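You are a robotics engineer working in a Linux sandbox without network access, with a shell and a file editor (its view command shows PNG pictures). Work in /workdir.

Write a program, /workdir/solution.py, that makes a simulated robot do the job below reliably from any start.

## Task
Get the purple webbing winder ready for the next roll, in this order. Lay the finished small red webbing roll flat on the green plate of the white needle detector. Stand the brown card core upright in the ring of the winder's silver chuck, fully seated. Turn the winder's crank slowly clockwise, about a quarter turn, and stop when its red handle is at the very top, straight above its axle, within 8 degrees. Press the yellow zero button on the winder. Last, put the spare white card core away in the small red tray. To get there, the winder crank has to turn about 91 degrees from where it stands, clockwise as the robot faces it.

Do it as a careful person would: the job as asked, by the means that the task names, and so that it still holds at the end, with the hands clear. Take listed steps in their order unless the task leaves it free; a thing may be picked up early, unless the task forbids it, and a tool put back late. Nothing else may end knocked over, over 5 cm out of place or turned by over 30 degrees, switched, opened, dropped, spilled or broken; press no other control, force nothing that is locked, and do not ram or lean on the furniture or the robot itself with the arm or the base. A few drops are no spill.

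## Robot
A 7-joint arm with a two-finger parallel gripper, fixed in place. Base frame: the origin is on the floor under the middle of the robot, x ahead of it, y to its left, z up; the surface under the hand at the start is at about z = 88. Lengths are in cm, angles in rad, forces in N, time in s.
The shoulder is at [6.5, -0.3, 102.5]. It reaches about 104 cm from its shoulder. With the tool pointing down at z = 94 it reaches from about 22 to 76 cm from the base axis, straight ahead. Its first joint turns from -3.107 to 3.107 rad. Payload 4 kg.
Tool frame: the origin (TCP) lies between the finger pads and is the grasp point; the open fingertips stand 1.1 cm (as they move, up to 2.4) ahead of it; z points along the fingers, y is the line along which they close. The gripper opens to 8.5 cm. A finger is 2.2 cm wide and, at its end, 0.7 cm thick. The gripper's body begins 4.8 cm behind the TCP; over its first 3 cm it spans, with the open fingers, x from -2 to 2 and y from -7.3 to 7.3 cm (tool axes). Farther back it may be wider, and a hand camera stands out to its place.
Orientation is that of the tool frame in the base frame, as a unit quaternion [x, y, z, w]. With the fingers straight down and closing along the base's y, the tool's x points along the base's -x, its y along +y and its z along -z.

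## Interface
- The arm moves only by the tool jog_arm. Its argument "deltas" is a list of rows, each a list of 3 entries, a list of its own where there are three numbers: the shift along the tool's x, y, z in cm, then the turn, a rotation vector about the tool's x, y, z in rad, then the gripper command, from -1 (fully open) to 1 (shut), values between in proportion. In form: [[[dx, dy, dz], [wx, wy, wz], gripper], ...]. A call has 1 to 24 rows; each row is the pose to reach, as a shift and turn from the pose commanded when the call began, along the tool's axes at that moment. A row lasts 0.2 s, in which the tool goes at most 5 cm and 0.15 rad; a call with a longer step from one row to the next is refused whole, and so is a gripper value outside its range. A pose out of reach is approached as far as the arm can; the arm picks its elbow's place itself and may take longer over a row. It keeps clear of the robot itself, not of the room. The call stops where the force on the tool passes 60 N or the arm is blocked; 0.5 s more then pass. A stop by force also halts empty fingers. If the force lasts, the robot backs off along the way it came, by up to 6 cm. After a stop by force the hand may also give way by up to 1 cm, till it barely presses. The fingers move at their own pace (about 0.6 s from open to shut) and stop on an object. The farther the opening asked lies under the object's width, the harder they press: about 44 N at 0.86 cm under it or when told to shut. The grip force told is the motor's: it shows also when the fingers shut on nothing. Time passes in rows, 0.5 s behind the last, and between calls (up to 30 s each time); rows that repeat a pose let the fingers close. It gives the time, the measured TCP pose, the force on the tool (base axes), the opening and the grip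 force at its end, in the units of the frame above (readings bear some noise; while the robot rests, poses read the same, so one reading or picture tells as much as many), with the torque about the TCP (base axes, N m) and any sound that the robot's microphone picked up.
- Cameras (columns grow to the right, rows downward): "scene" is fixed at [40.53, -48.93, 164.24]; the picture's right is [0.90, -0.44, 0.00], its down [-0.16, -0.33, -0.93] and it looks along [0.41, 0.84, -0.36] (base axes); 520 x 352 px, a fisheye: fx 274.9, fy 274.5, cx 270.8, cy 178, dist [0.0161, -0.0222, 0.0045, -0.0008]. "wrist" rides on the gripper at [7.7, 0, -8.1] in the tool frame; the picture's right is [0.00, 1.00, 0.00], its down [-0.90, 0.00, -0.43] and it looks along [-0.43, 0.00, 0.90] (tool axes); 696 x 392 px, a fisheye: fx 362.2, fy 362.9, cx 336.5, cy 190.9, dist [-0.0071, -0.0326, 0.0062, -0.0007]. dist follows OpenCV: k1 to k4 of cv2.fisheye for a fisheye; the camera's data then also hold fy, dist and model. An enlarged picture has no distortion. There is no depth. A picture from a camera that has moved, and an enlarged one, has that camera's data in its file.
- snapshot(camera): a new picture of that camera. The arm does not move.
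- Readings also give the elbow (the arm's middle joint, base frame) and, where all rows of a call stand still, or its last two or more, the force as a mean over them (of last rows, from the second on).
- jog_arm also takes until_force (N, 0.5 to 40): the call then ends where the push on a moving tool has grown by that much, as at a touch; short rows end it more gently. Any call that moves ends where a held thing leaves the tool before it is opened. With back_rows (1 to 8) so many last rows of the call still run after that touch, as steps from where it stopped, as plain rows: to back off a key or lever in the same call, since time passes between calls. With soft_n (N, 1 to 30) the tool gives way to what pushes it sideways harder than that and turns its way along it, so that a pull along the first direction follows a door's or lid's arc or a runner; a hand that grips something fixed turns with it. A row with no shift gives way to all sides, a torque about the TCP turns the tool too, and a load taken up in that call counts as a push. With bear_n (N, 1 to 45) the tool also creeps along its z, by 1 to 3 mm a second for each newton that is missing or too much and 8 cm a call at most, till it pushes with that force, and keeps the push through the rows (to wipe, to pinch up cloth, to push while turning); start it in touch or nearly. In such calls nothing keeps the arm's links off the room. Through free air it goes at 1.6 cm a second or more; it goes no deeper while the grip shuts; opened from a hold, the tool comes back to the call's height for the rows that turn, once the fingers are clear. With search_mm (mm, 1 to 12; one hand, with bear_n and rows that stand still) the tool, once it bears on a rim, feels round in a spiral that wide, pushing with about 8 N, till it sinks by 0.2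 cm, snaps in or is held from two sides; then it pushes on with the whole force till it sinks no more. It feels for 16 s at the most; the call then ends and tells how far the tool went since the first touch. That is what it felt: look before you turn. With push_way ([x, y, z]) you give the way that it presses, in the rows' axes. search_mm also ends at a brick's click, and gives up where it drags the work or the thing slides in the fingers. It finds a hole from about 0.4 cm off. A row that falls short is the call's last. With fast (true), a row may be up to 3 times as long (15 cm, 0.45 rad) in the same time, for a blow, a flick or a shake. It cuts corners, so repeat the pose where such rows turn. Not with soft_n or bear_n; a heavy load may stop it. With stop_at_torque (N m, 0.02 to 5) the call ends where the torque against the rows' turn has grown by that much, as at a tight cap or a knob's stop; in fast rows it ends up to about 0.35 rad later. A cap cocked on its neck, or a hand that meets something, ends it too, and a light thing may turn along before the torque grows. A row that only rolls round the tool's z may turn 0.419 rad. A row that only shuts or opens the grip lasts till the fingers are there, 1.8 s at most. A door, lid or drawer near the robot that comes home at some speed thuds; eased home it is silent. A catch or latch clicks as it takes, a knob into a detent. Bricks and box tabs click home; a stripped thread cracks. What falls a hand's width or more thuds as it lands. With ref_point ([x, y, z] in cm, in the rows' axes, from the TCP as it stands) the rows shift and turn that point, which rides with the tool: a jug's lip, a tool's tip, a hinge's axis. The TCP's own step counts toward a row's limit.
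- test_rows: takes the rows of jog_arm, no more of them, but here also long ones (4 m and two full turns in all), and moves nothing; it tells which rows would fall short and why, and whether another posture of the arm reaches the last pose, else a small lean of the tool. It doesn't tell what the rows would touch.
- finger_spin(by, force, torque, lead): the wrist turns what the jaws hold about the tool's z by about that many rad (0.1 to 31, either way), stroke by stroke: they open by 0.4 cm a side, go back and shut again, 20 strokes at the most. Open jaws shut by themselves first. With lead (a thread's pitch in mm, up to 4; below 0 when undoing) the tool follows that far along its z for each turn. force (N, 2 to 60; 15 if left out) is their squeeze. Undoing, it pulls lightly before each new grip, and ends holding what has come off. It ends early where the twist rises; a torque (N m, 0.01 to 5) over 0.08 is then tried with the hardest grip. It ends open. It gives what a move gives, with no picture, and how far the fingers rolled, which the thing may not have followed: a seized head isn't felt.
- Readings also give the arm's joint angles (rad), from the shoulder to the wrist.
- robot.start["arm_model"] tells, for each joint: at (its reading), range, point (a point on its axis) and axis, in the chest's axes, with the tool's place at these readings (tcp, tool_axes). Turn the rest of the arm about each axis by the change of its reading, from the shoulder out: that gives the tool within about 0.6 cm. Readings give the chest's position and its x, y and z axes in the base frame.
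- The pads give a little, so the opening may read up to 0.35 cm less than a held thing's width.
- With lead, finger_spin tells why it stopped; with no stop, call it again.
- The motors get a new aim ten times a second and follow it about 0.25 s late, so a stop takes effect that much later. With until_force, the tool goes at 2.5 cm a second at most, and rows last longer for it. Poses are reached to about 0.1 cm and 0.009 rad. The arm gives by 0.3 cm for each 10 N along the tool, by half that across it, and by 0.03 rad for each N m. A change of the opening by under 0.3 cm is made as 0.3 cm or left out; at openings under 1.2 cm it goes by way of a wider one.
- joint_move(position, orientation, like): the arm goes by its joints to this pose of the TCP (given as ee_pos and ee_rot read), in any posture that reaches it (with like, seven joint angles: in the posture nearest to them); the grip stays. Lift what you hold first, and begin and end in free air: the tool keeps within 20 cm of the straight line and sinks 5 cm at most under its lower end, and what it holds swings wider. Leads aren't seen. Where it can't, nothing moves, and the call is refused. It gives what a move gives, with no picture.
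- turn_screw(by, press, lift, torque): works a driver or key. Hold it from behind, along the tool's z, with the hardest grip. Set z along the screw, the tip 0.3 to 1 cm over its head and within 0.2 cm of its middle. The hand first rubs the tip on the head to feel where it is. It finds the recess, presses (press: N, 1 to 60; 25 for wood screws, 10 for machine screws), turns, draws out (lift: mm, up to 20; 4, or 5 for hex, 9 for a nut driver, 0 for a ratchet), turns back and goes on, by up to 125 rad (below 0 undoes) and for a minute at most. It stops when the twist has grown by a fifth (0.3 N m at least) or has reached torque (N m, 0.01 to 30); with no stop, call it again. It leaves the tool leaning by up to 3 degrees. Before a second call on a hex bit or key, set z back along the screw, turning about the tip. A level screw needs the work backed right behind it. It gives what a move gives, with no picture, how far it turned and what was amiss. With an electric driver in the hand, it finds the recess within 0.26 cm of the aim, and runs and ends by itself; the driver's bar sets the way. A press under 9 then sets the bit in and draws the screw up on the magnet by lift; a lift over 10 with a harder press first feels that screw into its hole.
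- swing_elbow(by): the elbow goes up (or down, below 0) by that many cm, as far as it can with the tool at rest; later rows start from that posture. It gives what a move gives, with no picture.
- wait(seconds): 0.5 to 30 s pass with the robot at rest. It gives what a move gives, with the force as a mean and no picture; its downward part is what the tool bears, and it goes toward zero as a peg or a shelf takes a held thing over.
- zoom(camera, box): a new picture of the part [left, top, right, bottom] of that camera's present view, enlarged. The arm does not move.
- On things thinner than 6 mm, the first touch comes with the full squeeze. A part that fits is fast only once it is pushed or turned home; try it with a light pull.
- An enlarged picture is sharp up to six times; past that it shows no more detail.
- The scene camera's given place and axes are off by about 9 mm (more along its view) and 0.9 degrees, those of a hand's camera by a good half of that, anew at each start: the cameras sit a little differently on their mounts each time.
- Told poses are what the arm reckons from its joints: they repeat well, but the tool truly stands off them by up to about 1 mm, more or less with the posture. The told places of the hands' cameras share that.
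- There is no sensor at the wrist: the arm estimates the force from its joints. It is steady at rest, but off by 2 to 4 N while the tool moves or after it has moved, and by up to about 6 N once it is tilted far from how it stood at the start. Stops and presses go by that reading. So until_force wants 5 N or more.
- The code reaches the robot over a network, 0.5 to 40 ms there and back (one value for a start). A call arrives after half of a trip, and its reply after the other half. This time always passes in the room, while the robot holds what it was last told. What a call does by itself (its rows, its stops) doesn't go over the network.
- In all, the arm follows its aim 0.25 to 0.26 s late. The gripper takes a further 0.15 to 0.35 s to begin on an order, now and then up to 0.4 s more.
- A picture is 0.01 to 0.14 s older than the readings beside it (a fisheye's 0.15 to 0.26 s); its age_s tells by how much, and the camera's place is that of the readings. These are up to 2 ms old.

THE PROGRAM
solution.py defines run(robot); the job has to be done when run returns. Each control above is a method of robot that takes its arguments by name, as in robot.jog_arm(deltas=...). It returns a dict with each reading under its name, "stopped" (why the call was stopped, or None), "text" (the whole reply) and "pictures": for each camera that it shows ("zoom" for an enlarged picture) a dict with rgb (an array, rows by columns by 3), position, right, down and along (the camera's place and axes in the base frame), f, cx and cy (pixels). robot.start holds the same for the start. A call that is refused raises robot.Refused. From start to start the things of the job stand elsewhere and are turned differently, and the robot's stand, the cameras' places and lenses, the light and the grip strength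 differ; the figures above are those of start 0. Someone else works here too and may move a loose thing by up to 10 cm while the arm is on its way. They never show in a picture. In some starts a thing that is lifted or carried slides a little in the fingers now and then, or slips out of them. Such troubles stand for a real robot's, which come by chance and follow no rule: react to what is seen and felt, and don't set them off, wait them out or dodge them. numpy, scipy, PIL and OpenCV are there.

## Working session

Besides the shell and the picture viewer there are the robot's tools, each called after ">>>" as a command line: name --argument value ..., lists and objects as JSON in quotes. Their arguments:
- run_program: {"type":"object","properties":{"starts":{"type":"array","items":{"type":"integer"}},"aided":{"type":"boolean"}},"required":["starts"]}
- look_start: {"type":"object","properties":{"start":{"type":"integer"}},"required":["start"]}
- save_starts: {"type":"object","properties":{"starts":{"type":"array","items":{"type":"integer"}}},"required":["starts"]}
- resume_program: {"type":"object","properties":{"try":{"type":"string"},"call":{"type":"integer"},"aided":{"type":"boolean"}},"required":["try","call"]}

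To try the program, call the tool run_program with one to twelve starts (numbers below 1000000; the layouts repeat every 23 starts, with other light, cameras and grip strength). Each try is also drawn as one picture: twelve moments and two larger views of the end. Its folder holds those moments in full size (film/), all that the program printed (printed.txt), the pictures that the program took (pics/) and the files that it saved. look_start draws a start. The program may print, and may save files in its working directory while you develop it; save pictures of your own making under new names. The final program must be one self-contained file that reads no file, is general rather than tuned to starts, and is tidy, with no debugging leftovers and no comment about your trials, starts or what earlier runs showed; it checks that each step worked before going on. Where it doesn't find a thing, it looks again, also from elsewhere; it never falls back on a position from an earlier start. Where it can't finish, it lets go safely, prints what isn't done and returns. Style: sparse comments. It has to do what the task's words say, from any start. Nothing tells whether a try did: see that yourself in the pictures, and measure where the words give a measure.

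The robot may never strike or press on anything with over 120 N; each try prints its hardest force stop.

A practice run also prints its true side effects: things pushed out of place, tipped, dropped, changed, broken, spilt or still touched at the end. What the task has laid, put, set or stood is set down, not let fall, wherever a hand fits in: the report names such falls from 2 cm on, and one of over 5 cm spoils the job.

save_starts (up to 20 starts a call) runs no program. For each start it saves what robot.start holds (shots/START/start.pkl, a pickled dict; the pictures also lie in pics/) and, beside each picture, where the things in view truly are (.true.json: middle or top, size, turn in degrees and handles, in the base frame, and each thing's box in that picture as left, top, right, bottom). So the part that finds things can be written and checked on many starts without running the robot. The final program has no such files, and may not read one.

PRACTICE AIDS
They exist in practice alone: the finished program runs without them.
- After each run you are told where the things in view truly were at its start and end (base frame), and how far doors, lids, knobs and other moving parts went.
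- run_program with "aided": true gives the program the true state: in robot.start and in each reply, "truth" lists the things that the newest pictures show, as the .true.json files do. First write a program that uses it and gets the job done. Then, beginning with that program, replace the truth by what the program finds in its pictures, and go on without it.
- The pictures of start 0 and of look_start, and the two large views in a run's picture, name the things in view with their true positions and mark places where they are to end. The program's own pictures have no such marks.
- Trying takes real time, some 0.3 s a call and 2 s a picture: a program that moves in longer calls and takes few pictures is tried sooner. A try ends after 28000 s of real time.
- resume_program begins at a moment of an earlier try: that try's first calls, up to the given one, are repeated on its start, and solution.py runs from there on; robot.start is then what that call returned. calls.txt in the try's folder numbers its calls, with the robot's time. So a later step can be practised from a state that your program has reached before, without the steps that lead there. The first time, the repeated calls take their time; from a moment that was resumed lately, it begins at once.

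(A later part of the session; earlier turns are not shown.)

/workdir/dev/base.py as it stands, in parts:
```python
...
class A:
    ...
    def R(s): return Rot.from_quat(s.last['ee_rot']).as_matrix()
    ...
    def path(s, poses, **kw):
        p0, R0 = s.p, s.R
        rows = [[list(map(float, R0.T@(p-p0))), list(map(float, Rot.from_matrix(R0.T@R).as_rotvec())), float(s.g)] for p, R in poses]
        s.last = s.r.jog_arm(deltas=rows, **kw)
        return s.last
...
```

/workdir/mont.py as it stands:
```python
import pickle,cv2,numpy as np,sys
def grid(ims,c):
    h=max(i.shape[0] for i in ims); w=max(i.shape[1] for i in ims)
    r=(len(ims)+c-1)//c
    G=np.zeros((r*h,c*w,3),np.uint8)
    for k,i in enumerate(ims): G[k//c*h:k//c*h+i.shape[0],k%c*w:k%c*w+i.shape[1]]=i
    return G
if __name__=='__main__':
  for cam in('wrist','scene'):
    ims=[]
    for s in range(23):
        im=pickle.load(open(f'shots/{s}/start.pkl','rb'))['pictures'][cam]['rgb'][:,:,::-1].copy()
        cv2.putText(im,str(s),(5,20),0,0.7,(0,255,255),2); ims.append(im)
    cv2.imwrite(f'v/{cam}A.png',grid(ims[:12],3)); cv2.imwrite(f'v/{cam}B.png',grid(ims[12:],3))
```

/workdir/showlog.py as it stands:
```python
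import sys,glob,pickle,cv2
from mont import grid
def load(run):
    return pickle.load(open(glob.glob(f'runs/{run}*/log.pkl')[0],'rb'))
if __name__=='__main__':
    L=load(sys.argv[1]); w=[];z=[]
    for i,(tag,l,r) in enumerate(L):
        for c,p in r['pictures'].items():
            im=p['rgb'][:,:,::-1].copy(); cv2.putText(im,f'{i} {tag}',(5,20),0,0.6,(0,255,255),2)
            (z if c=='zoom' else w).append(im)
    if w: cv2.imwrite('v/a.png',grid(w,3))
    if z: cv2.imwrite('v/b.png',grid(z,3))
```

View /workdir/v/a.png

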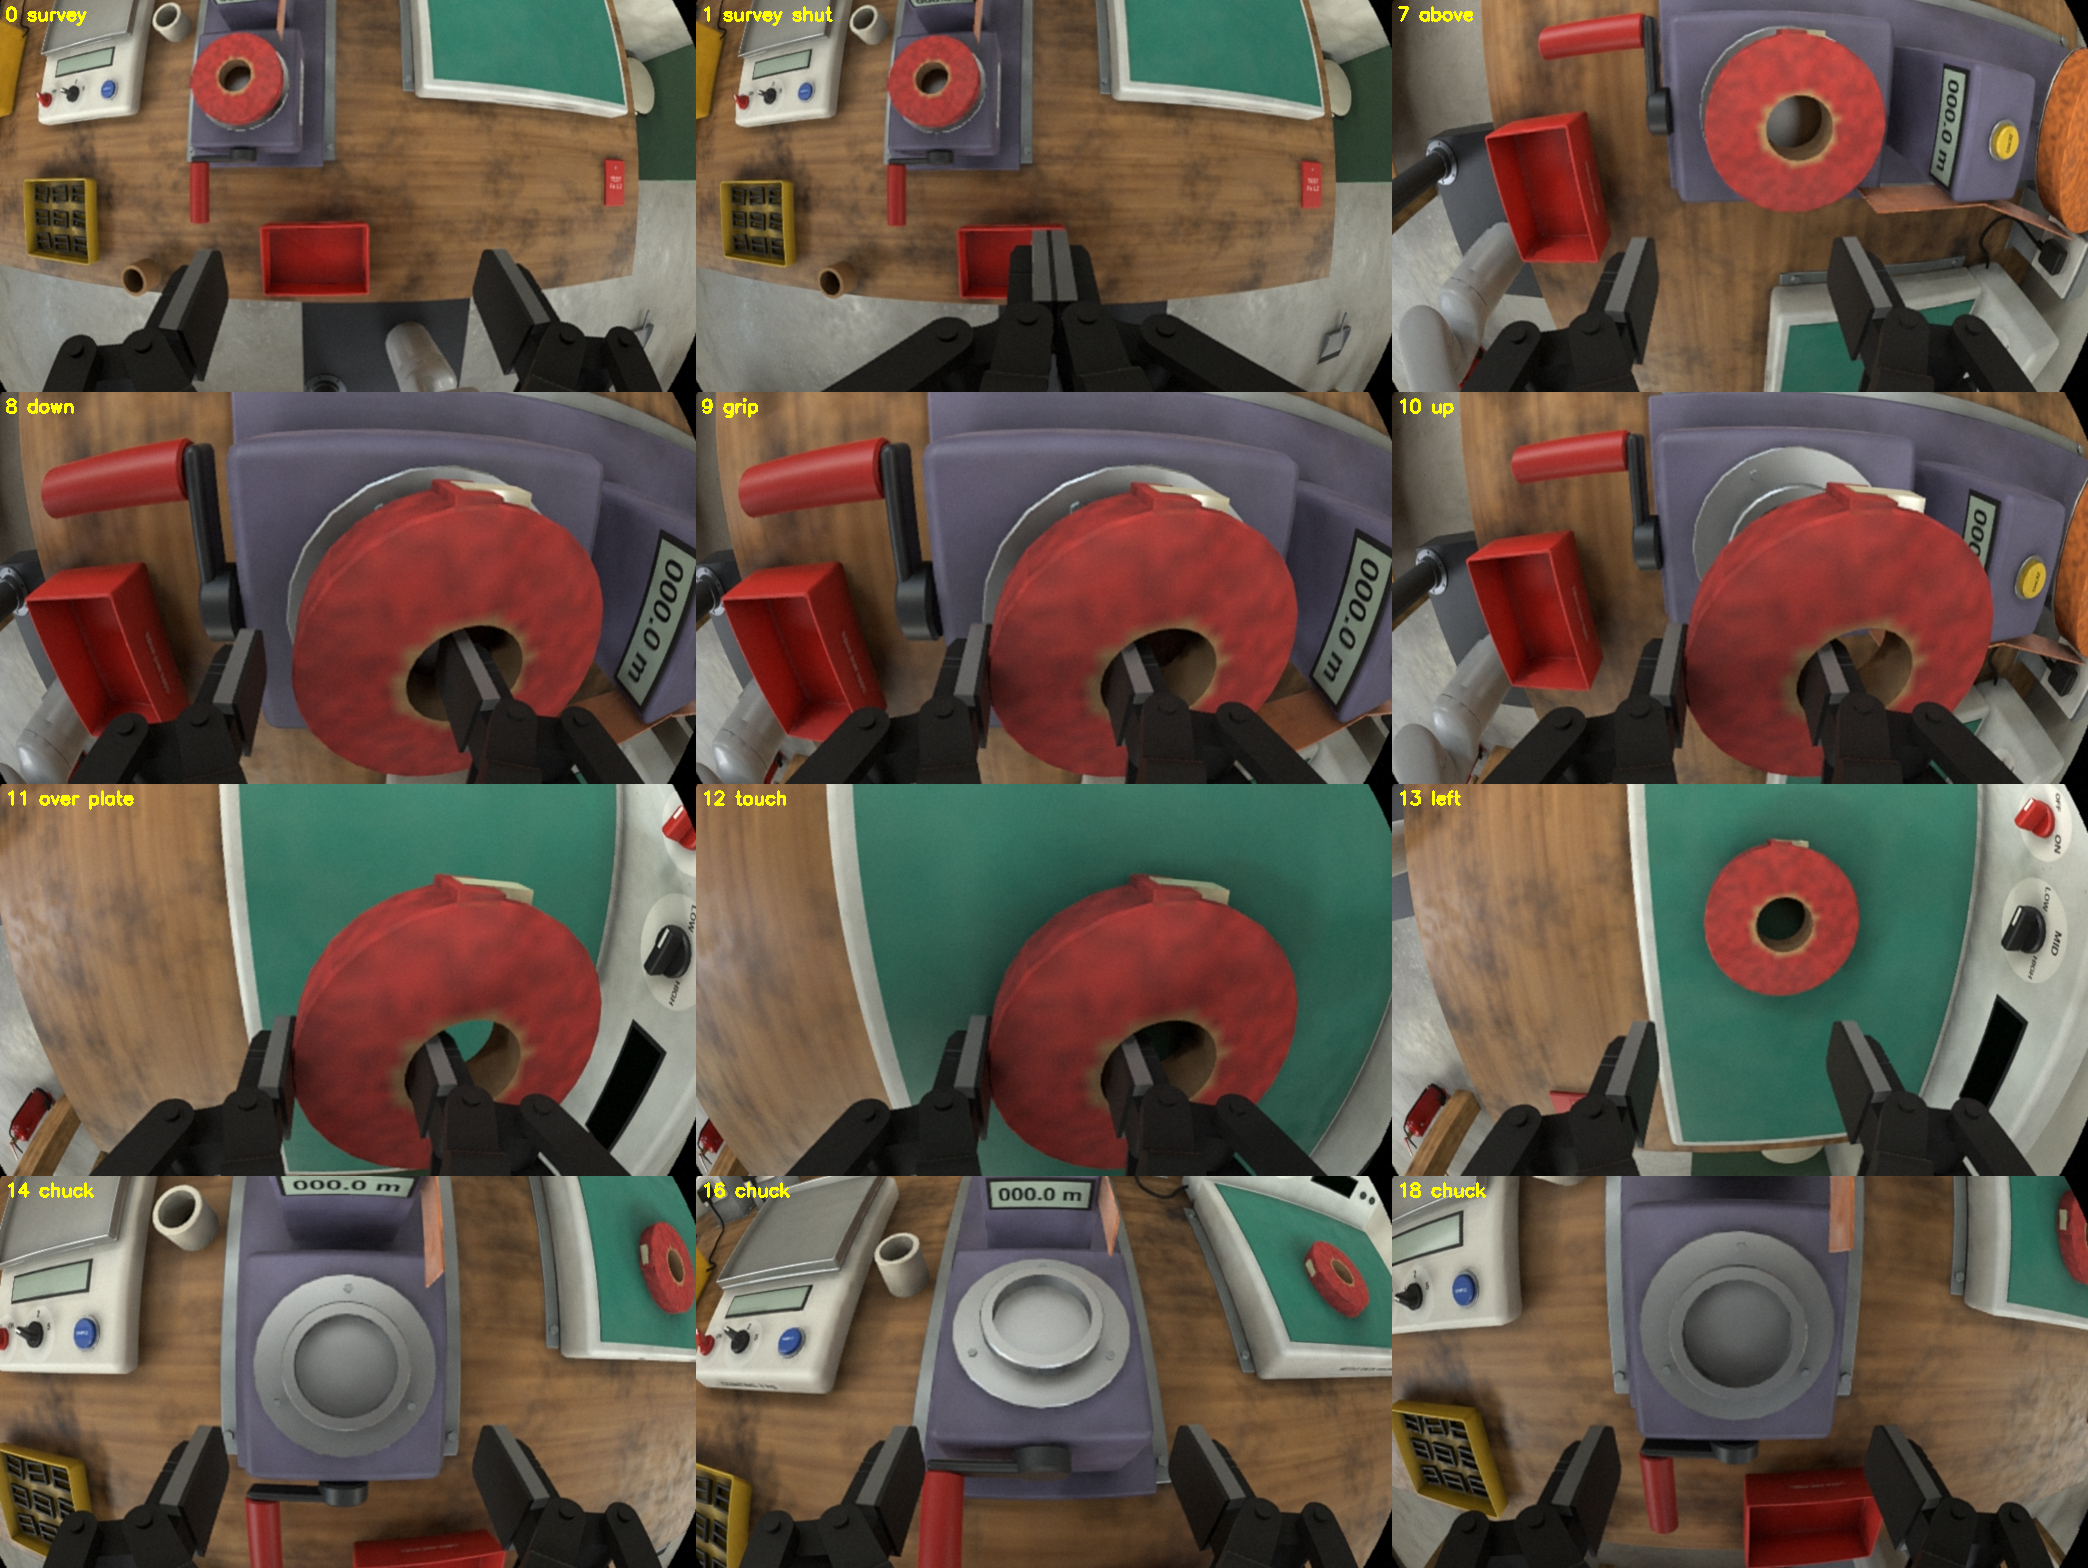

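View /workdir/v/b.png

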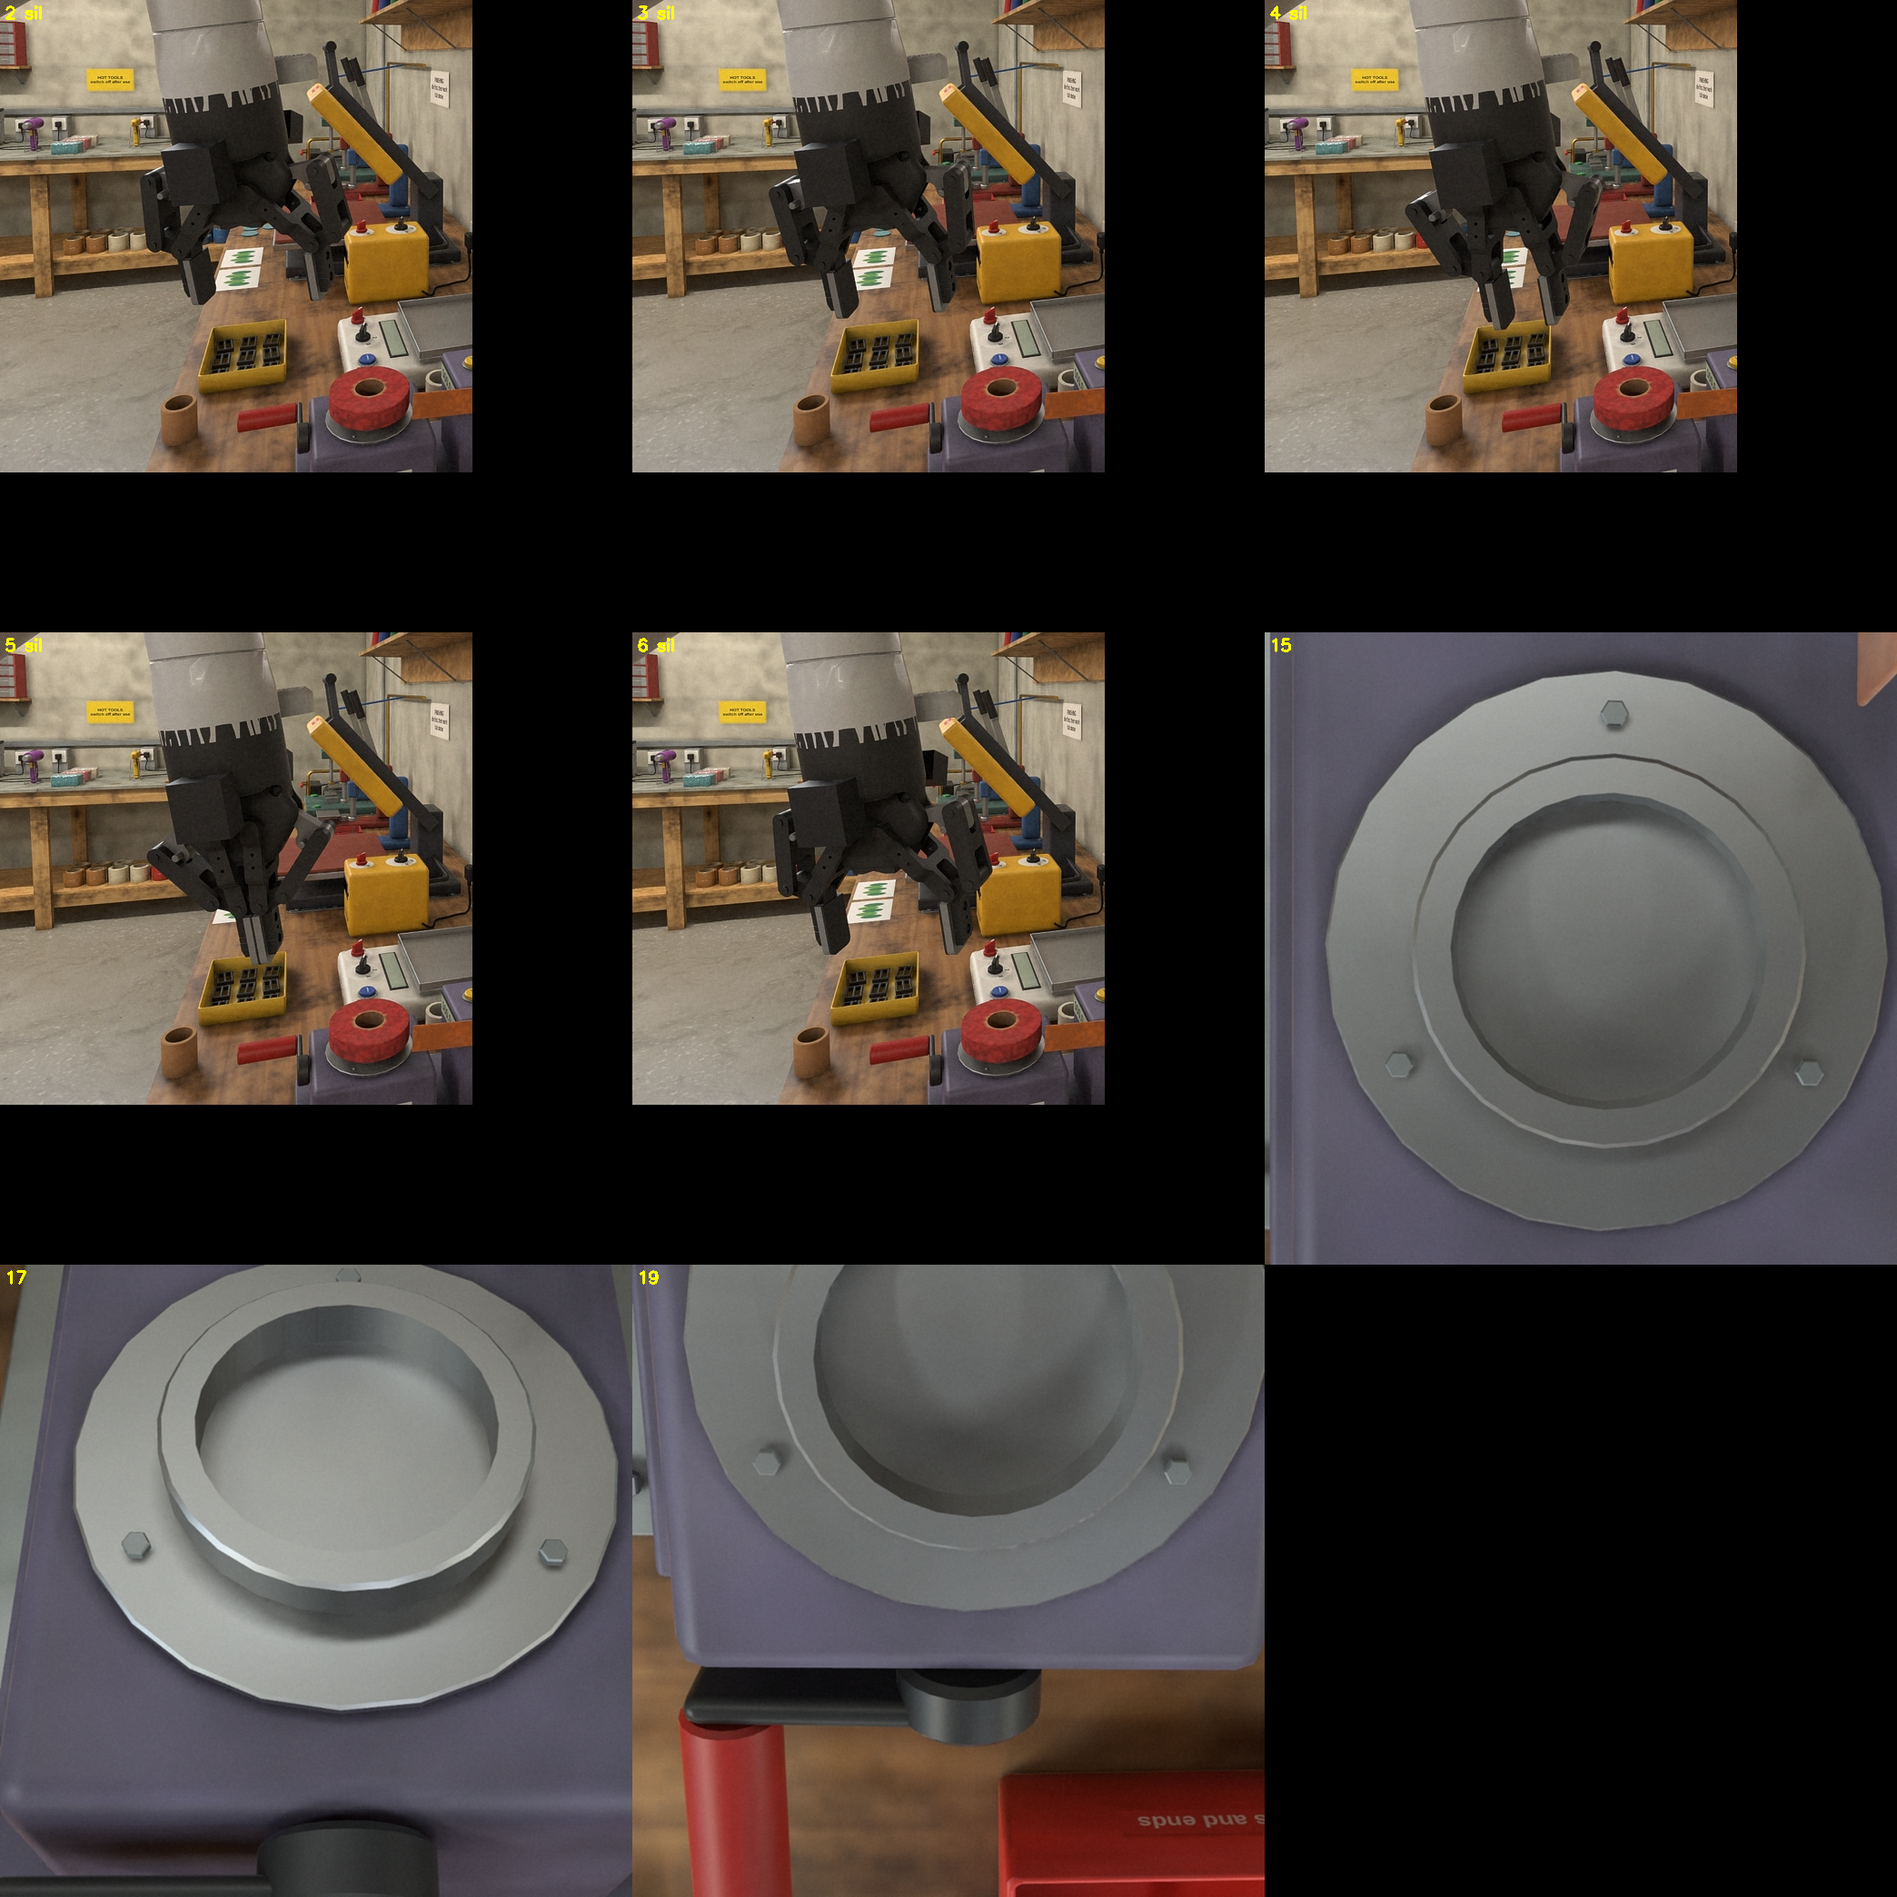

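```bash
cd /workdir; cat > chk.py <<'E'
from showlog import load
import numpy as np
from scipy.spatial.transform import Rotation as Rot
for run in('003','004'):
  for tag,l,r in load(run):
    if 'wrist' in r['pictures']:
        w=r['pictures']['wrist'];R=Rot.from_quat(l['ee_rot']).as_matrix()
        print(tag,np.round(R.T@(w['position']-l['ee_pos']),2),np.round(R.T@w['along'],4),np.round(R.T@w['right'],4),w['age_s'])
L=load('004')
seen=set()
for tag,l,r in L:
    for t in r['truth']:
        if t['name'] not in seen and t['name'] not in('small webbing roll','card core'):
            seen.add(t['name']); print({k:v for k,v in t.items() if k!='box'})
E
python3 chk.py
```

```text
over [ 7.75  0.11 -8.04] [-4.307e-01  9.000e-04  9.025e-01] [ 5.e-04  1.e+00 -7.e-04] 0.212
side [ 7.63  0.12 -8.05] [-0.4301 -0.0014  0.9028] [6.0e-04 1.0e+00 1.8e-03] 0.213
front [ 7.78  0.12 -8.07] [-4.303e-01  8.000e-04  9.028e-01] [ 1.e-04  1.e+00 -9.e-04] 0.228
button [ 7.77  0.1  -8.09] [-0.4309  0.      0.9024] [4.e-04 1.e+00 2.e-04] 0.23
shut [ 7.75  0.11 -8.09] [-4.295e-01 -3.000e-04  9.031e-01] [-0.e+00  1.e+00  4.e-04] 0.223
half [ 7.75  0.12 -8.1 ] [-4.295e-01 -3.000e-04  9.031e-01] [1.e-04 1.e+00 4.e-04] 0.224
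survey [ 7.61 -0.07 -8.12] [-0.4305  0.0017  0.9026] [ 0.001   1.     -0.0013] 0.189
survey shut [ 7.64 -0.05 -8.12] [-4.297e-01  2.000e-04  9.030e-01] [-2.e-04  1.e+00 -3.e-04] 0.186
above [ 7.74 -0.09 -8.08] [-0.4312 -0.001   0.9022] [-1.0000e-04  1.0001e+00  1.2000e-03] 0.182
down [ 7.75 -0.07 -8.11] [-4.311e-01 -7.000e-04  9.023e-01] [-4.e-04  1.e+00  6.e-04] 0.166
grip [ 7.76 -0.08 -8.1 ] [-0.4313  0.0011  0.9022] [-4.0000e-04  1.0001e+00 -1.4000e-03] 0.173
up [ 7.77 -0.08 -8.09] [-0.4305  0.0011  0.9026] [-3.0000e-04  1.0001e+00 -1.4000e-03] 0.181
over plate [ 7.75 -0.05 -8.12] [-4.305e-01  5.000e-04  9.027e-01] [-4.0000e-04  1.0001e+00 -6.0000e-04] 0.17
touch [ 7.75 -0.08 -8.1 ] [-4.303e-01  3.000e-04  9.028e-01] [ 2.e-04  1.e+00 -2.e-04] 0.188
left [ 7.78 -0.07 -8.06] [-0.4326  0.0015  0.9017] [ 6.0e-04  1.0e+00 -1.4e-03] 0.194
chuck [ 7.63 -0.07 -8.11] [-4.315e-01  7.000e-04  9.021e-01] [ 5.e-04  1.e+00 -5.e-04] 0.188
chuck [ 7.6  -0.07 -8.15] [-0.4297  0.0022  0.903 ] [ 7.0e-04  1.0e+00 -2.2e-03] 0.172
chuck [ 7.62 -0.06 -8.11] [-0.4298  0.0014  0.903 ] [ 0.      1.     -0.0015] 0.192
{'name': 'needle detector plate', 'top': [66.8, -18.0, 94.3], 'size': [38.0, 26.0], 'yaw': -90.0}
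{'name': 'winder chuck', 'top': [50.8, 27.0, 99.4], 'size': [6.0, 6.0], 'yaw': -1.0}
{'name': 'winder crank', 'centre': [39.1, 31.0, 97.4], 'handles': [[37.1, 33.0, 97.4]], 'moves': 'turns', 'axis': [1.0, 0.0, 0.0], 'pivot': [42.7, 27.0, 97.5], 'now': 88.9, 'shut_open': [0.0, 360.0]}
{'name': 'webbing winder zero button', 'centre': [65.8, 27.0, 104.5], 'handles': [[65.8, 27.0, 104.9]], 'moves': 'slides', 'axis': [0.0, 0.0, -1.0], 'now': -0.0, 'shut_open': [0.0, 0.4]}
{'name': 'red tray', 'centre': [27.7, 18.0, 90.7], 'size': [15.0, 10.0, 5.5], 'yaw': 92.0, 'tilt': 0, 'foot_top_z': [88.0, 93.5]}
{'name': 'counting scale sample button', 'centre': [53.8, 52.5, 92.9], 'handles': [[53.8, 52.5, 93.3]], 'moves': 'slides', 'axis': [0.0, 0.0, -1.0], 'now': -0.0, 'shut_open': [0.0, 0.4]}
{'name': 'webbing supply roll', 'centre': [85.8, 27.0, 101.7], 'size': [19.8, 19.8, 3.8], 'yaw': -180.0, 'tilt': 0, 'foot_top_z': [99.8, 103.6]}
{'name': 'supply platter', 'centre': [85.8, 27.0, 100.3], 'moves': 'turns', 'axis': [0.0, 0.0, 1.0], 'pivot': [85.8, 27.0, 99.6], 'now': -0.0, 'shut_open': [0.0, 360.0]}
{'name': 'sample size dial', 'centre': [54.0, 61.0, 93.6], 'handles': [[54.0, 61.0, 94.5]], 'moves': 'turns', 'axis': [0.0, 0.0, -1.0], 'pivot': [54.0, 61.0, 92.5], 'now': 0.0, 'shut_open': [0.0, 140.0]}
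{'name': 'strap slider', 'centre': [36.4, 61.2, 88.8], 'size': [4.4, 3.2, 0.9], 'yaw': -93.0, 'tilt': 0, 'foot_top_z': [88.4, 89.3]}
{'name': 'counting scale', 'centre': [66.8, 60.0, 91.5], 'size': [24.0, 34.0, 7.0], 'yaw': -90.0, 'tilt': 0, 'foot_top_z': [88.0, 95.0]}
{'name': 'needle detector plug', 'centre': [88.5, 11.0, 99.5], 'size': [3.6, 4.0, 4.3], 'yaw': -90.0, 'tilt': 90, 'foot_top_z': [97.5, 101.5]}
{'name': 'detector gain dial', 'centre': [80.7, -10.5, 101.5], 'handles': [[79.8, -10.5, 101.5]], 'moves': 'turns', 'axis': [1.0, 0.0, 0.0], 'pivot': [81.8, -10.5, 101.5], 'now': 0.0, 'shut_open': [0.0, 140.0]}
{'name': 'needle detector power switch', 'centre': [80.7, -2.0, 101.5], 'handles': [[79.8, -2.0, 101.5]], 'moves': 'turns', 'axis': [1.0, 0.0, 0.0], 'pivot': [81.8, -2.0, 101.5], 'now': 0.0, 'shut_open': [0.0, 90.0]}
{'name': 'needle detector cord', 'centre': [85.5, 8.7, 90.3], 'corners': [[85.3, 3.4, 89.5], [87.5, 11.3, 91.5], [85.4, 10.6, 88.3], [84.8, 3.1, 90.0]], 'top_z': 96.5}
{'name': 'detector test card', 'centre': [39.2, -39.0, 88.4], 'size': [6.0, 9.0, 0.8], 'yaw': -90.0, 'tilt': 0, 'foot_top_z': [88.0, 88.8]}
```

```bash
cd /workdir; cat > dev/cam.py <<'E'
import numpy as np, cv2
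from scipy.spatial.transform import Rotation as Rot
from scipy.optimize import least_squares

class View:
    def __init__(self, pic, tool_axes, mount=np.zeros(6)):
        self.pic, self.tool = pic, tool_axes
        self.rgb = np.ascontiguousarray(pic["rgb"])
        self.f = np.array([pic["f"], pic.get("fy", pic["f"])], float)
        self.c = np.array([pic["cx"], pic["cy"]], float)
        self.k = np.array(pic["dist"], float) if pic.get("model") == "fisheye" else None
        self.remount(mount)

    def placed(self, mount):
        told = np.array([self.pic["right"], self.pic["down"], self.pic["along"]], float).T
        turn = Rot.from_rotvec(self.tool @ mount[3:]).as_matrix()
        return np.array(self.pic["position"], float) + self.tool @ mount[:3], turn @ told

    def remount(self, mount):
        self.pos, self.axes = self.placed(mount)

    def _bend(self, t):
        t2 = t * t
        return t * (1 + t2 * (self.k[0] + t2 * (self.k[1] + t2 * (self.k[2] + t2 * self.k[3]))))

    def project(self, points):
        v = (np.asarray(points, float) - self.pos) @ self.axes
        if self.k is None:
            return self.c + self.f * v[..., :2] / np.maximum(v[..., 2:], 1e-3)
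        r = np.maximum(np.hypot(v[..., 0], v[..., 1]), 1e-9)
        t = np.minimum(np.arctan2(r, v[..., 2]), 1.4)
        return self.c + self.f * v[..., :2] * (self._bend(t) / r)[..., None]

    def own_rays(self, pixels):
        m = (np.asarray(pixels, float) - self.c) / self.f
        r = np.maximum(np.linalg.norm(m, axis=-1), 1e-9)
        if self.k is None:
            t = np.arctan(r)
        else:
            table = np.linspace(0, 1.4, 700)
            t = np.interp(r, self._bend(table), table)
        return np.concatenate([m * (np.sin(t) / r)[..., None], np.cos(t)[..., None]], -1)

    def on_level(self, pixels, z):
        d = self.own_rays(pixels) @ self.axes.T
        return self.pos + d * ((z - self.pos[2]) / np.minimum(d[..., 2], -1e-3))[..., None]

    def ortho(self, x0, x1, y0, y1, z, res):
        X, Y = np.meshgrid(np.arange(x1, x0, -res), np.arange(y1, y0, -res), indexing='ij')
        uv = self.project(np.stack([X, Y, np.full_like(X, z)], -1)).astype(np.float32)
        return cv2.remap(self.rgb, uv[..., 0], uv[..., 1], cv2.INTER_LINEAR)

def views(log, mount=np.zeros(6)):
    out=[]
    for tag,l,r in log:
        for c,p in r['pictures'].items():
            v=View(p,Rot.from_quat(l['ee_rot']).as_matrix(),mount); v.tag=tag; v.cam=c; v.l=l; v.truth=r.get('truth'); out.append(v)
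    return out

def calibrate(vs, verbose=False):
    sift = cv2.SIFT_create(1500, contrastThreshold=0.015)
    feats = []
    for v in vs:
        grey = cv2.cvtColor(v.rgb, cv2.COLOR_RGB2GRAY)
        mask = np.full(grey.shape, 255, np.uint8); mask[int(.6*len(mask)):] = 0
        keys, desc = sift.detectAndCompute(grey, mask)
        feats.append((v.own_rays(np.array([k.pt for k in keys])), desc))
    pairs = []
    for i in range(len(vs)):
        for j in range(i):
            if np.linalg.norm(vs[i].pos-vs[j].pos)<4: continue
            m = [(a.queryIdx, a.trainIdx) for a, b in cv2.BFMatcher().knnMatch(feats[i][1], feats[j][1], k=2) if a.distance < .75*b.distance]
            if len(m) > 5:
                m = np.array(m); pairs.append((i, j, feats[i][0][m[:,0]], feats[j][0][m[:,1]]))
    def gaps(x):
        P = [v.placed(x) for v in vs]; out=[]
        for i, j, a, b in pairs:
            n = np.cross(a@P[i][1].T, b@P[j][1].T)
            out.append(n@(P[i][0]-P[j][0])/np.maximum(np.linalg.norm(n,axis=1),0.1))
        return np.concatenate(out)
    x = np.zeros(6)
    for sc in (0.5,0.2,0.1):
        x = least_squares(lambda x: np.r_[gaps(x), x[:3]*0.1, x[3:]*5], x, loss='cauchy', f_scale=sc, x_scale=[1,1,1,.02,.02,.02]).x
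    g=gaps(x)
    if verbose: print(len(g), (abs(g)<0.2).sum(), np.median(abs(g)), np.round(x[:3],2), np.round(np.degrees(x[3:]),2))
    return x
E
cat > t1.py <<'E'
import sys; sys.path.insert(0,'dev')
from cam import *; from showlog import load; from mont import grid
V=views(load('004')); W=[v for v in V if v.cam=='wrist']
m=calibrate([W[i] for i in (0,2,8,9,10,11)],True)
for v in V: v.remount(m)
def draw(v,z,c=(50.8,27),x0=-18,x1=22,y0=-14,y1=26):
    res=0.06
    im=v.ortho(c[0]+x0,c[0]+x1,c[1]+y0,c[1]+y1,z,res)[:,:,::-1].copy()
    for x in range(-15,25,5):
        r=int((x1-x)/res); cv2.line(im,(0,r),(im.shape[1],r),(0,255,255),1); cv2.putText(im,str(x),(2,r-2),0,.4,(0,255,255))
    for y in range(-10,30,5):
        r=int((y1-y)/res); cv2.line(im,(r,0),(r,im.shape[0]),(0,255,255),1); cv2.putText(im,str(y),(r+2,12),0,.4,(0,255,255))
    cv2.putText(im,f'z={z}',(20,40),0,.7,(255,255,255),2)
    return im
cv2.imwrite('v/a.png',grid([draw(W[0],89.5),draw(W[9],98.8),draw(W[2],104.1),draw(W[11],97.5)],2))
E
python3 t1.py
```

```text
561 216 0.5610950415041217 [-0.22 -0.92  0.32] [-0.82 -0.65 -0.11]
```

View /workdir/v/a.png

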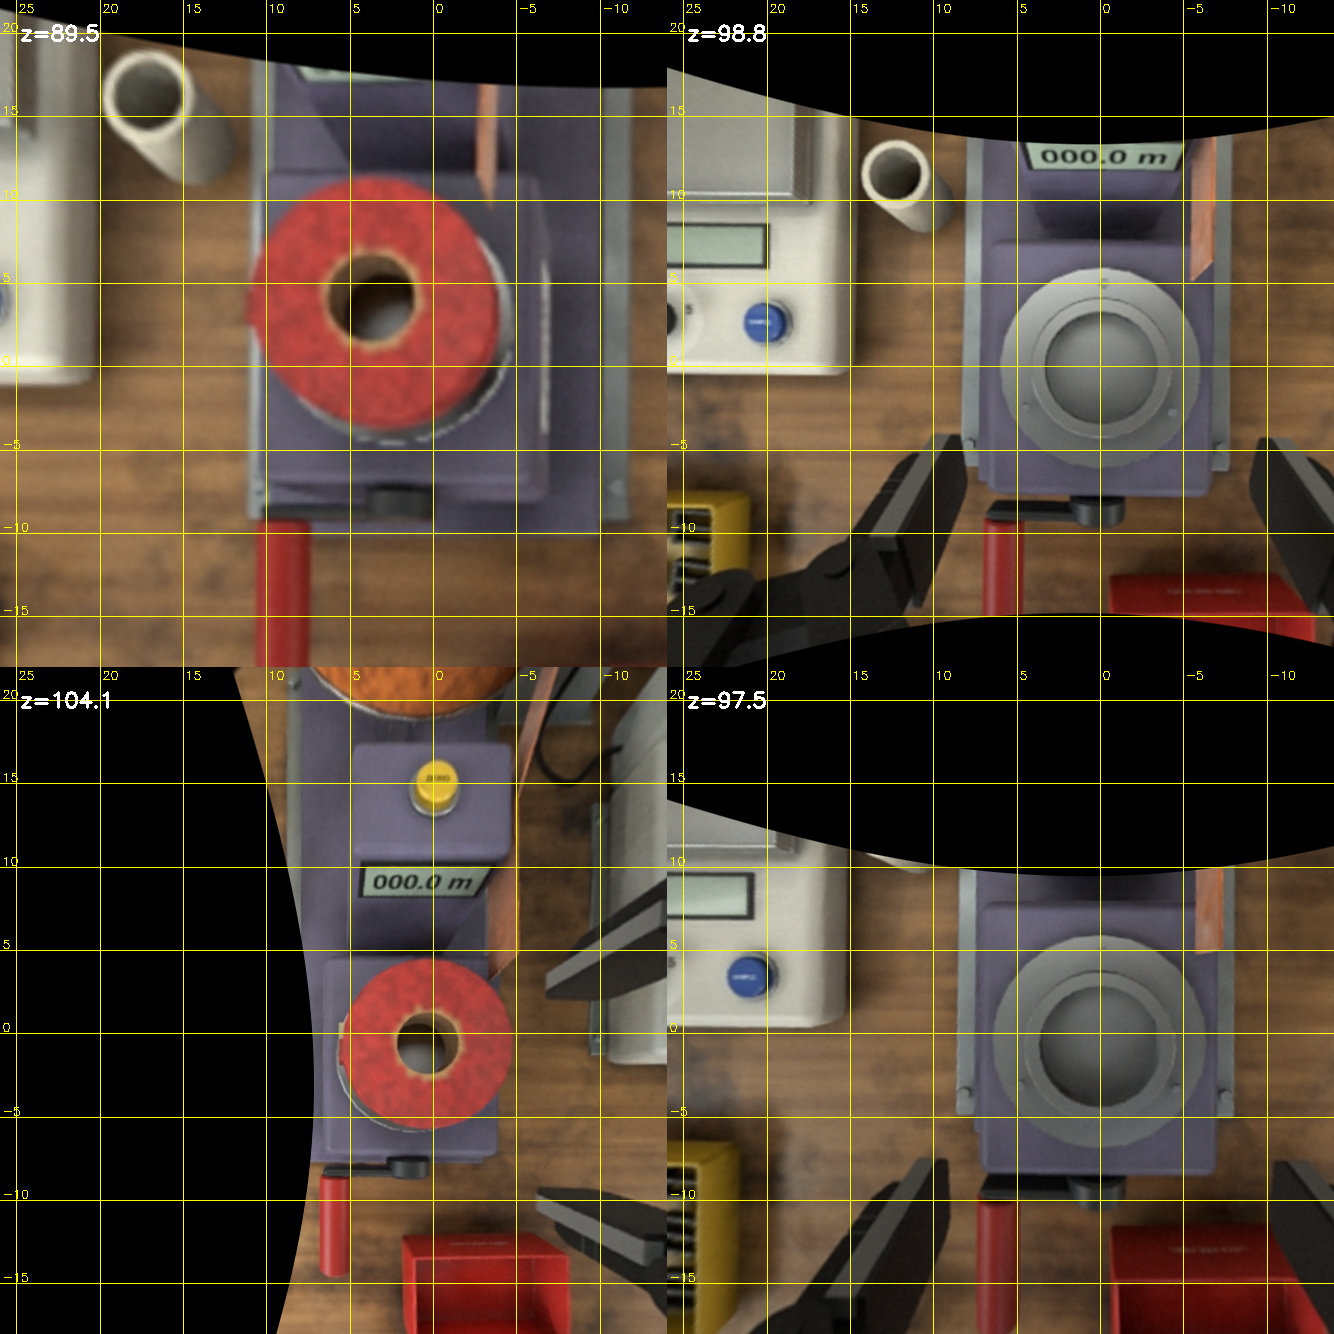

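```bash
cd /workdir; cat > dev/arm.py <<'E'
import numpy as np, cv2, pickle
from scipy.spatial.transform import Rotation as Rot
UP = np.array([0.0, 0.0, 1.0])
def turn(axis, degrees):
    return Rot.from_euler(axis, degrees, degrees=True).as_matrix()
def hand(yaw, tilt):
    return turn("z", yaw) @ turn("y", -tilt) @ np.diag([1.0, -1.0, -1.0])
def wrap(d): return (d+180)%360-180

class Arm:
    def __init__(self, robot):
        self.robot, self.now, self.opening = robot, robot.start, 8.5
        model = robot.start["arm_model"]
        joints = np.array(model["point"])
        self.shoulder = np.array(robot.start["chest position"]) + [*joints[0, :2], joints[1, 2]]
        self.links = np.linalg.norm(np.diff([*joints[[1, 3, 5]], model["tcp"]], axis=0), axis=1)
        self.log=[]
    @property
    def pos(self): return np.array(self.now["ee_pos"], float)
    @property
    def axes(self): return Rot.from_quat(self.now["ee_rot"]).as_matrix()
    def bearing(self, p): return np.degrees(np.arctan2(p[1]-self.shoulder[1], p[0]-self.shoulder[0]))
    def posture(self, pos, axes):
        a, b, c = self.links
        d = pos - c * axes[:, 2] - self.shoulder
        far = np.linalg.norm(d)
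        if not 26 < far < a + b - 0.8: return None
        q1 = np.arctan2(d[1], d[0])
        q4 = np.pi - np.arccos((a*a + b*b - far*far) / (2*a*b))
        q2 = np.arccos(d[2]/far) - np.arccos((a*a + far*far - b*b) / (2*a*far))
        wrist = Rot.from_euler("ZY", [q1, q2+q4]).as_matrix().T @ axes @ turn("z", 180)
        q5, q6, q7 = Rot.from_matrix(wrist).as_euler("ZYZ") * [-1, 1, -1]
        if not (0.25 < q6 < 1.99 and abs(q7) < 2.85 and abs(q5) < 2.0): return None
        return [q1, q2, 0.0, q4, q5, q6, q7]
    def show(s, tag):
        l = s.now
        extra=[x for x in l['text'].split('\n') if x.split(':')[0] not in ('time_s','ee_pos','ee_rot','wrist_force','torque','grip_width','gripper_force','joint angles','elbow','chest position','chest axes',"joints allow a turn about the tool's z of")]
        print(tag, 't', l['time_s'], l['ee_pos'], 'F', l['wrist_force'], 'T', l['torque'], 'w', l['grip_width'], l['gripper_force'], 'q', np.round(l['joint angles'],1).tolist(), extra or '')
    def follow(self, poses, **options):
        for i in range(0, len(poses), 24):
            pos, axes = self.pos, self.axes
            grip = float(np.clip(1 - self.opening/4.25, -1, 1))
            rows = [[(axes.T @ (p - pos)).tolist(), Rot.from_matrix(axes.T @ r).as_rotvec().tolist(), grip] for p, r in poses[i:i+24]]
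            self.now = self.robot.jog_arm(deltas=rows, **options)
            if self.now["stopped"]:
                self.show('STOP'); return False
        return True
    def angles(self):
        r = self.axes
        yaw = np.degrees(np.arctan2(r[0,1], -r[1,1]))
        b = self.bearing(self.pos)
        return b + wrap(yaw-b), np.degrees(np.arctan2(r[2,0], -r[2,2]))
    def line(self, pos, yaw=None, tilt=None, step=3.5):
        p0 = self.pos; y0, t0 = self.angles(); pos=np.array(pos,float)
        yaw = y0 if yaw is None else self.bearing(pos)+wrap(yaw-self.bearing(pos))
        tilt = t0 if tilt is None else tilt
        n = int(max(np.linalg.norm(pos-p0)/step, np.hypot(yaw-y0, tilt-t0)/7))+1
        return [(p0+(pos-p0)*s, hand(y0+(yaw-y0)*s, t0+(tilt-t0)*s)) for s in np.arange(1,n+1)/n]
    def move(self, pos, yaw=None, tilt=None, step=3.5, **o):
        L=self.line(pos,yaw,tilt,step)
        bad=[i for i,(p,r) in enumerate(L) if self.posture(p,r) is None]
        if bad: print('unreachable rows',bad,len(L),np.round(pos,1),yaw,tilt)
        return self.follow(L, **o)
    def swing(self, pos, axes):
        self.now = self.robot.joint_move(position=list(map(float,pos)), orientation=Rot.from_matrix(axes).as_quat().tolist(), like=list(map(float,self.posture(np.array(pos,float), axes))))
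    def grip(self, opening):
        self.opening = opening
        self.follow([(self.pos, self.axes)]*2)
        return self.now["grip_width"]
    def snap(s, tag='', cam='wrist'):
        r = s.robot.snapshot(camera=cam); s.log.append((tag, s.now, r)); return r
    def zoom(s, box, tag='', cam='wrist'):
        r = s.robot.zoom(camera=cam, box=box); s.log.append((tag, s.now, r)); return r
    def save(s): pickle.dump(s.log, open('log.pkl','wb'))
    def aim(self, target, dist, yaw, tilt):
        r = hand(yaw, tilt)
        return np.array(target,float) - r@(np.array([7.7,0,-8.1]) + dist*np.array([-0.43,0,0.903]))
def T(r,name): return [t for t in r['truth'] if t['name']==name]
E
cat > dev/e3.py <<'E'
def run(robot):
    a = Arm(robot)
    try: job(a,robot)
    finally: a.save()
def job(a,robot):
    c = np.array(T(robot.start,'small webbing roll')[0]['centre']); c[2]=0
    pl = np.array(T(robot.start,'needle detector plate')[0]['top'])
    cores=[np.array(t['centre']) for t in T(robot.start,'card core')]
    a.swing([38,10,134],hand(0,25)); a.show('jm'); a.snap('survey')
    for tgt,d,yaw,tilt in ((c+[-12,5,90],40,100,20),(c+[-10,10,90],38,20,50),(c+[-12,5,90],40,-50,15)):
        a.move(a.aim(tgt,d,yaw,tilt),yaw,tilt); a.show('cal'); a.snap('cal')
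    sc = robot.start['pictures']['scene']
    P = np.array([40.,-10,118])
    for yaw in (0,90):
        a.move(P,yaw,0); a.show('sil')
        d=P+[0,0,7]-sc['position']; v=np.array([d@sc['right'],d@sc['down'],d@sc['along']]); th=np.arctan2(np.hypot(*v[:2]),v[2]); uv=np.array([sc['cx'],sc['cy']])+sc['f']*th*v[:2]/np.hypot(*v[:2])
        a.zoom([int(uv[0]-70),int(uv[1]-70),int(uv[0]+70),int(uv[1]+70)],'sil',cam='scene')
    a.opening=6
    g=c+[-3.5,0,0]
    a.move(g+[0,0,110],90,0); a.move(g+[0,0,103.2],step=1.5); a.grip(2.5); a.show('grip')
    a.move(g+[0,0,106],step=1.5)
    t=pl+[-4-3.5,6,0]; t[2]=0
    a.move(t+[0,0,105]); a.move(t+[0,0,98]); a.move(t+[0,0,96],step=0.3,until_force=5); a.grip(6); a.move(t+[0,0,106]); a.show('roll')
    a.opening=7.2
    b=cores[0]; az=a.bearing(b)
    a.move([*b[:2],112],az,25); a.snap('core')
    a.move([*b[:2],92.2],step=2); a.snap('at core')
    for w in (5.0,4.7,4.3,0):
        a.grip(w); a.show('grip core')
    a.move([*b[:2],109],step=2); a.snap('held')
    az=a.bearing(c)
    a.move(c+[0,0,109],az,25); a.snap('held'); a.move(c+[0,0,106],step=1); a.snap('over ring'); a.show('over')
    a.move(c+[0,0,102.5],step=0.3,until_force=6); a.grip(7.2); a.move(c+[0,0,113]); a.snap('seated')
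    # crank
    piv=c+[-12.8,0,97.5]
    def pose(ang,back=0):
        r=turn('x',ang-45)@hand(0,15)
        return piv+turn('x',ang)@[0,6,0]-r[:,2]*(back+0.3), r
    a.opening=4.5
    p,r=pose(-1.1,8); a.move(p+[0,0,8],0,15)
    r0=a.axes; p0=a.pos; w=Rot.from_matrix(r0.T@r).as_rotvec()
    a.follow([(p0+(p-p0)*s,r0@Rot.from_rotvec(w*s).as_matrix()) for s in np.linspace(.1,1,10)]); a.show('pre crank'); a.snap('pre crank')
    a.follow([pose(-1.1,k) for k in np.linspace(7,0,6)]); a.grip(1.6); a.show('crank grip'); a.snap('crank grip')
    A=np.linspace(-1.1,90,49)[1:]
    for i in range(4):
        a.follow([pose(x) for x in A[i*12:i*12+12]]); a.show('crank')
    r=a.snap('cranked'); print(T(r,'winder crank'))
    a.grip(4.5); a.follow([pose(90,k) for k in np.linspace(1,9,6)]); r=a.snap('crank free'); print(T(r,'winder crank'))
    r0=a.axes; p0=a.pos; r=hand(20,35); p=c+[-3,0,115]; w=Rot.from_matrix(r0.T@r).as_rotvec()
    a.opening=0
    a.follow([(p0+(p-p0)*s,r0@Rot.from_rotvec(w*s).as_matrix()) for s in np.linspace(.1,1,10)]); a.snap('top')
    bt=c+[15,0,104.9]; az=a.bearing(bt); r=hand(az,35); tip=r@[-1.0,0,2.4]
    a.move(bt-tip+[0,0,5],az,35); a.snap('button'); a.show('button')
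    a.move(bt-tip+[0,0,0.5]);
    for k in range(7):
        a.move(a.pos-[0,0,0.2]); a.show('press')
    r=a.snap('pressed'); print(T(r,'webbing winder zero button'))
    a.move(bt-tip+[0,0,5]); a.opening=8.5; a.move(c+[0,0,115],0,45); a.snap('after')
E
cat dev/arm.py dev/e3.py > solution.py
```

```text
(no output)
```

>>> run_program --starts '[8]' --aided true

```text
start 8: the program crashed; ended at 26 s after 10 calls; force stops 0; side effects: none; picture: runs/005_start8/film.png
truly, at the start (base frame, cm): small webbing roll middle [50.8, 27.0, 101.8], turned 179.0 degrees; needle detector plate top [66.8, -18.0, 94.3], turned -90.0 degrees; card core middle [23.2, 46.8, 90.7], turned -65.0 degrees; winder chuck top [50.8, 27.0, 99.4], turned -1.0 degrees; winder crank middle [39.1, 31.0, 97.4], turned to 88.9 degrees (shut 0.0, open 360.0); webbing winder zero button middle [65.8, 27.0, 104.5], slid to -0.0 (shut 0.0, open 0.4); card core middle [65.1, 42.4, 90.7], turned -118.0 degrees; red tray middle [27.7, 18.0, 90.7], turned 92.0 degrees; winder chuck middle [50.8, 27.0, 99.5], turned to 88.9 degrees (shut 0.0, open 360.0)
truly, at the end (base frame, cm): small webbing roll middle [50.8, 27.0, 101.8], turned 179.0 degrees; needle detector plate top [66.8, -18.0, 94.3], turned -90.0 degrees; card core middle [23.2, 46.8, 90.7], turned -65.0 degrees; winder chuck top [50.8, 27.0, 99.4], turned -1.0 degrees; winder crank middle [39.1, 31.0, 97.4], turned to 88.9 degrees (shut 0.0, open 360.0); card core middle [65.1, 42.4, 90.7], turned -118.0 degrees; red tray middle [27.7, 18.0, 90.7], turned 92.0 degrees; detector test card middle [39.2, -39.0, 88.4], turned -90.0 degrees; winder chuck middle [50.8, 27.0, 99.5], turned to 88.9 degrees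 (shut 0.0, open 360.0); detector gain dial middle [80.7, -10.5, 101.5], turned to 0.0 degrees (shut 0.0, open 140.0); needle detector power switch middle [80.7, -2.0, 101.5], turned to 0.0 degrees (shut 0.0, open 90.0)
truly, parts that move: winder crank turns from 0 (shut) to 360 (open) degrees: 88.9 at the start, 88.9 to 88.9 on the way, 88.9 at the end; webbing winder zero button slides from 0 (shut) to 4 (open) mm: -0 at the start, -0 to -0 on the way, -0 at the end; winder chuck turns from 0 (shut) to 360 (open) degrees: 88.9 at the start, 88.9 to 88.9 on the way, 88.9 at the end; counting scale sample button slides from 0 (shut) to 4 (open) mm: -0 at the start, -0 to -0 on the way, -0 at the end; sample size dial turns from 0 (shut) to 140 (open) degrees: 0 at the start, 0 to 0 on the way, 0 at the end; detector gain dial turns from 0 (shut) to 140 (open) degrees: 0 at the start, 0 to 0 on the way, 0 at the end; needle detector power switch turns from 0 (shut) to 90 (open) degrees: 0 at the start, 0 to 0 on the way, 0 at the end
jm t 9.8 [37.97, 9.98, 134.01] F [0.4, -0.2, -2.1] T [0.07, -0.06, 0.18] w 8.51 0.1 q [0.4, -0.1, -0.1, 1.1, 0.2, 1.8, -0.4] 
cal t 13.7 [38.92, 31.36, 119.67] F [0.3, -1.2, -2.8] T [0.25, 0.14, 0.18] w 8.51 0.1 q [0.6, 0.2, 0.0, 1.2, -0.3, 1.6, 1.2] 
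cal t 19.6 [27.16, 32.11, 113.45] F [-0.2, -1.6, -1.6] T [0.37, -0.09, 0.32] w 8.51 0.1 q [1.2, -0.1, -0.4, 2.0, 0.9, 1.1, -1.6] 
cal t 22.6 [40.13, 30.52, 119.5] F [-0.2, -1.5, 0.4] T [0.08, 0.01, -0.01] w 8.51 0.0 q [0.8, 0.4, -0.1, 0.9, 0.3, 1.9, -1.7] 
sil t 25.6 [39.75, -10.06, 117.97] F [0.2, -1.0, -1.3] T [-0.07, 0.19, 0.04] w 8.51 0.2 q [-0.0, 0.1, 0.3, 1.3, -0.0, 1.7, 0.3] 
Traceback (most recent call last):
  File "solution.py", line 81, in run
    try: job(a,robot)
         ~~~^^^^^^^^^
  File "solution.py", line 95, in job
    a.zoom([int(uv[0]-70),int(uv[1]-70),int(uv[0]+70),int(uv[1]+70)],'sil',cam='scene')
    ~~~~~~^^^^^^^^^^^^^^^^^^^^^^^^^^^^^^^^^^^^^^^^^^^^^^^^^^^^^^^^^^^^^^^^^^^^^^^^^^^^^
  File "solution.py", line 73, in zoom
    r = s.robot.zoom(camera=cam, box=box); s.log.append((tag, s.now, r)); return r
Refused: 379 is not a number from 0 to 352
```

```bash
cd /workdir; sed -i 's/P = np.array(\[40.,-10,118\])/P = np.array([38.,-5,124])/; s/a.zoom(\[int(uv\[0\]-70),int(uv\[1\]-70),int(uv\[0\]+70),int(uv\[1\]+70)\]/a.zoom([int(uv[0]-70),int(min(uv[1],282)-70),int(uv[0]+70),int(min(uv[1],282)+70)]/' dev/e3.py; cat dev/arm.py dev/e3.py > solution.py
```

```text
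(no output)
```

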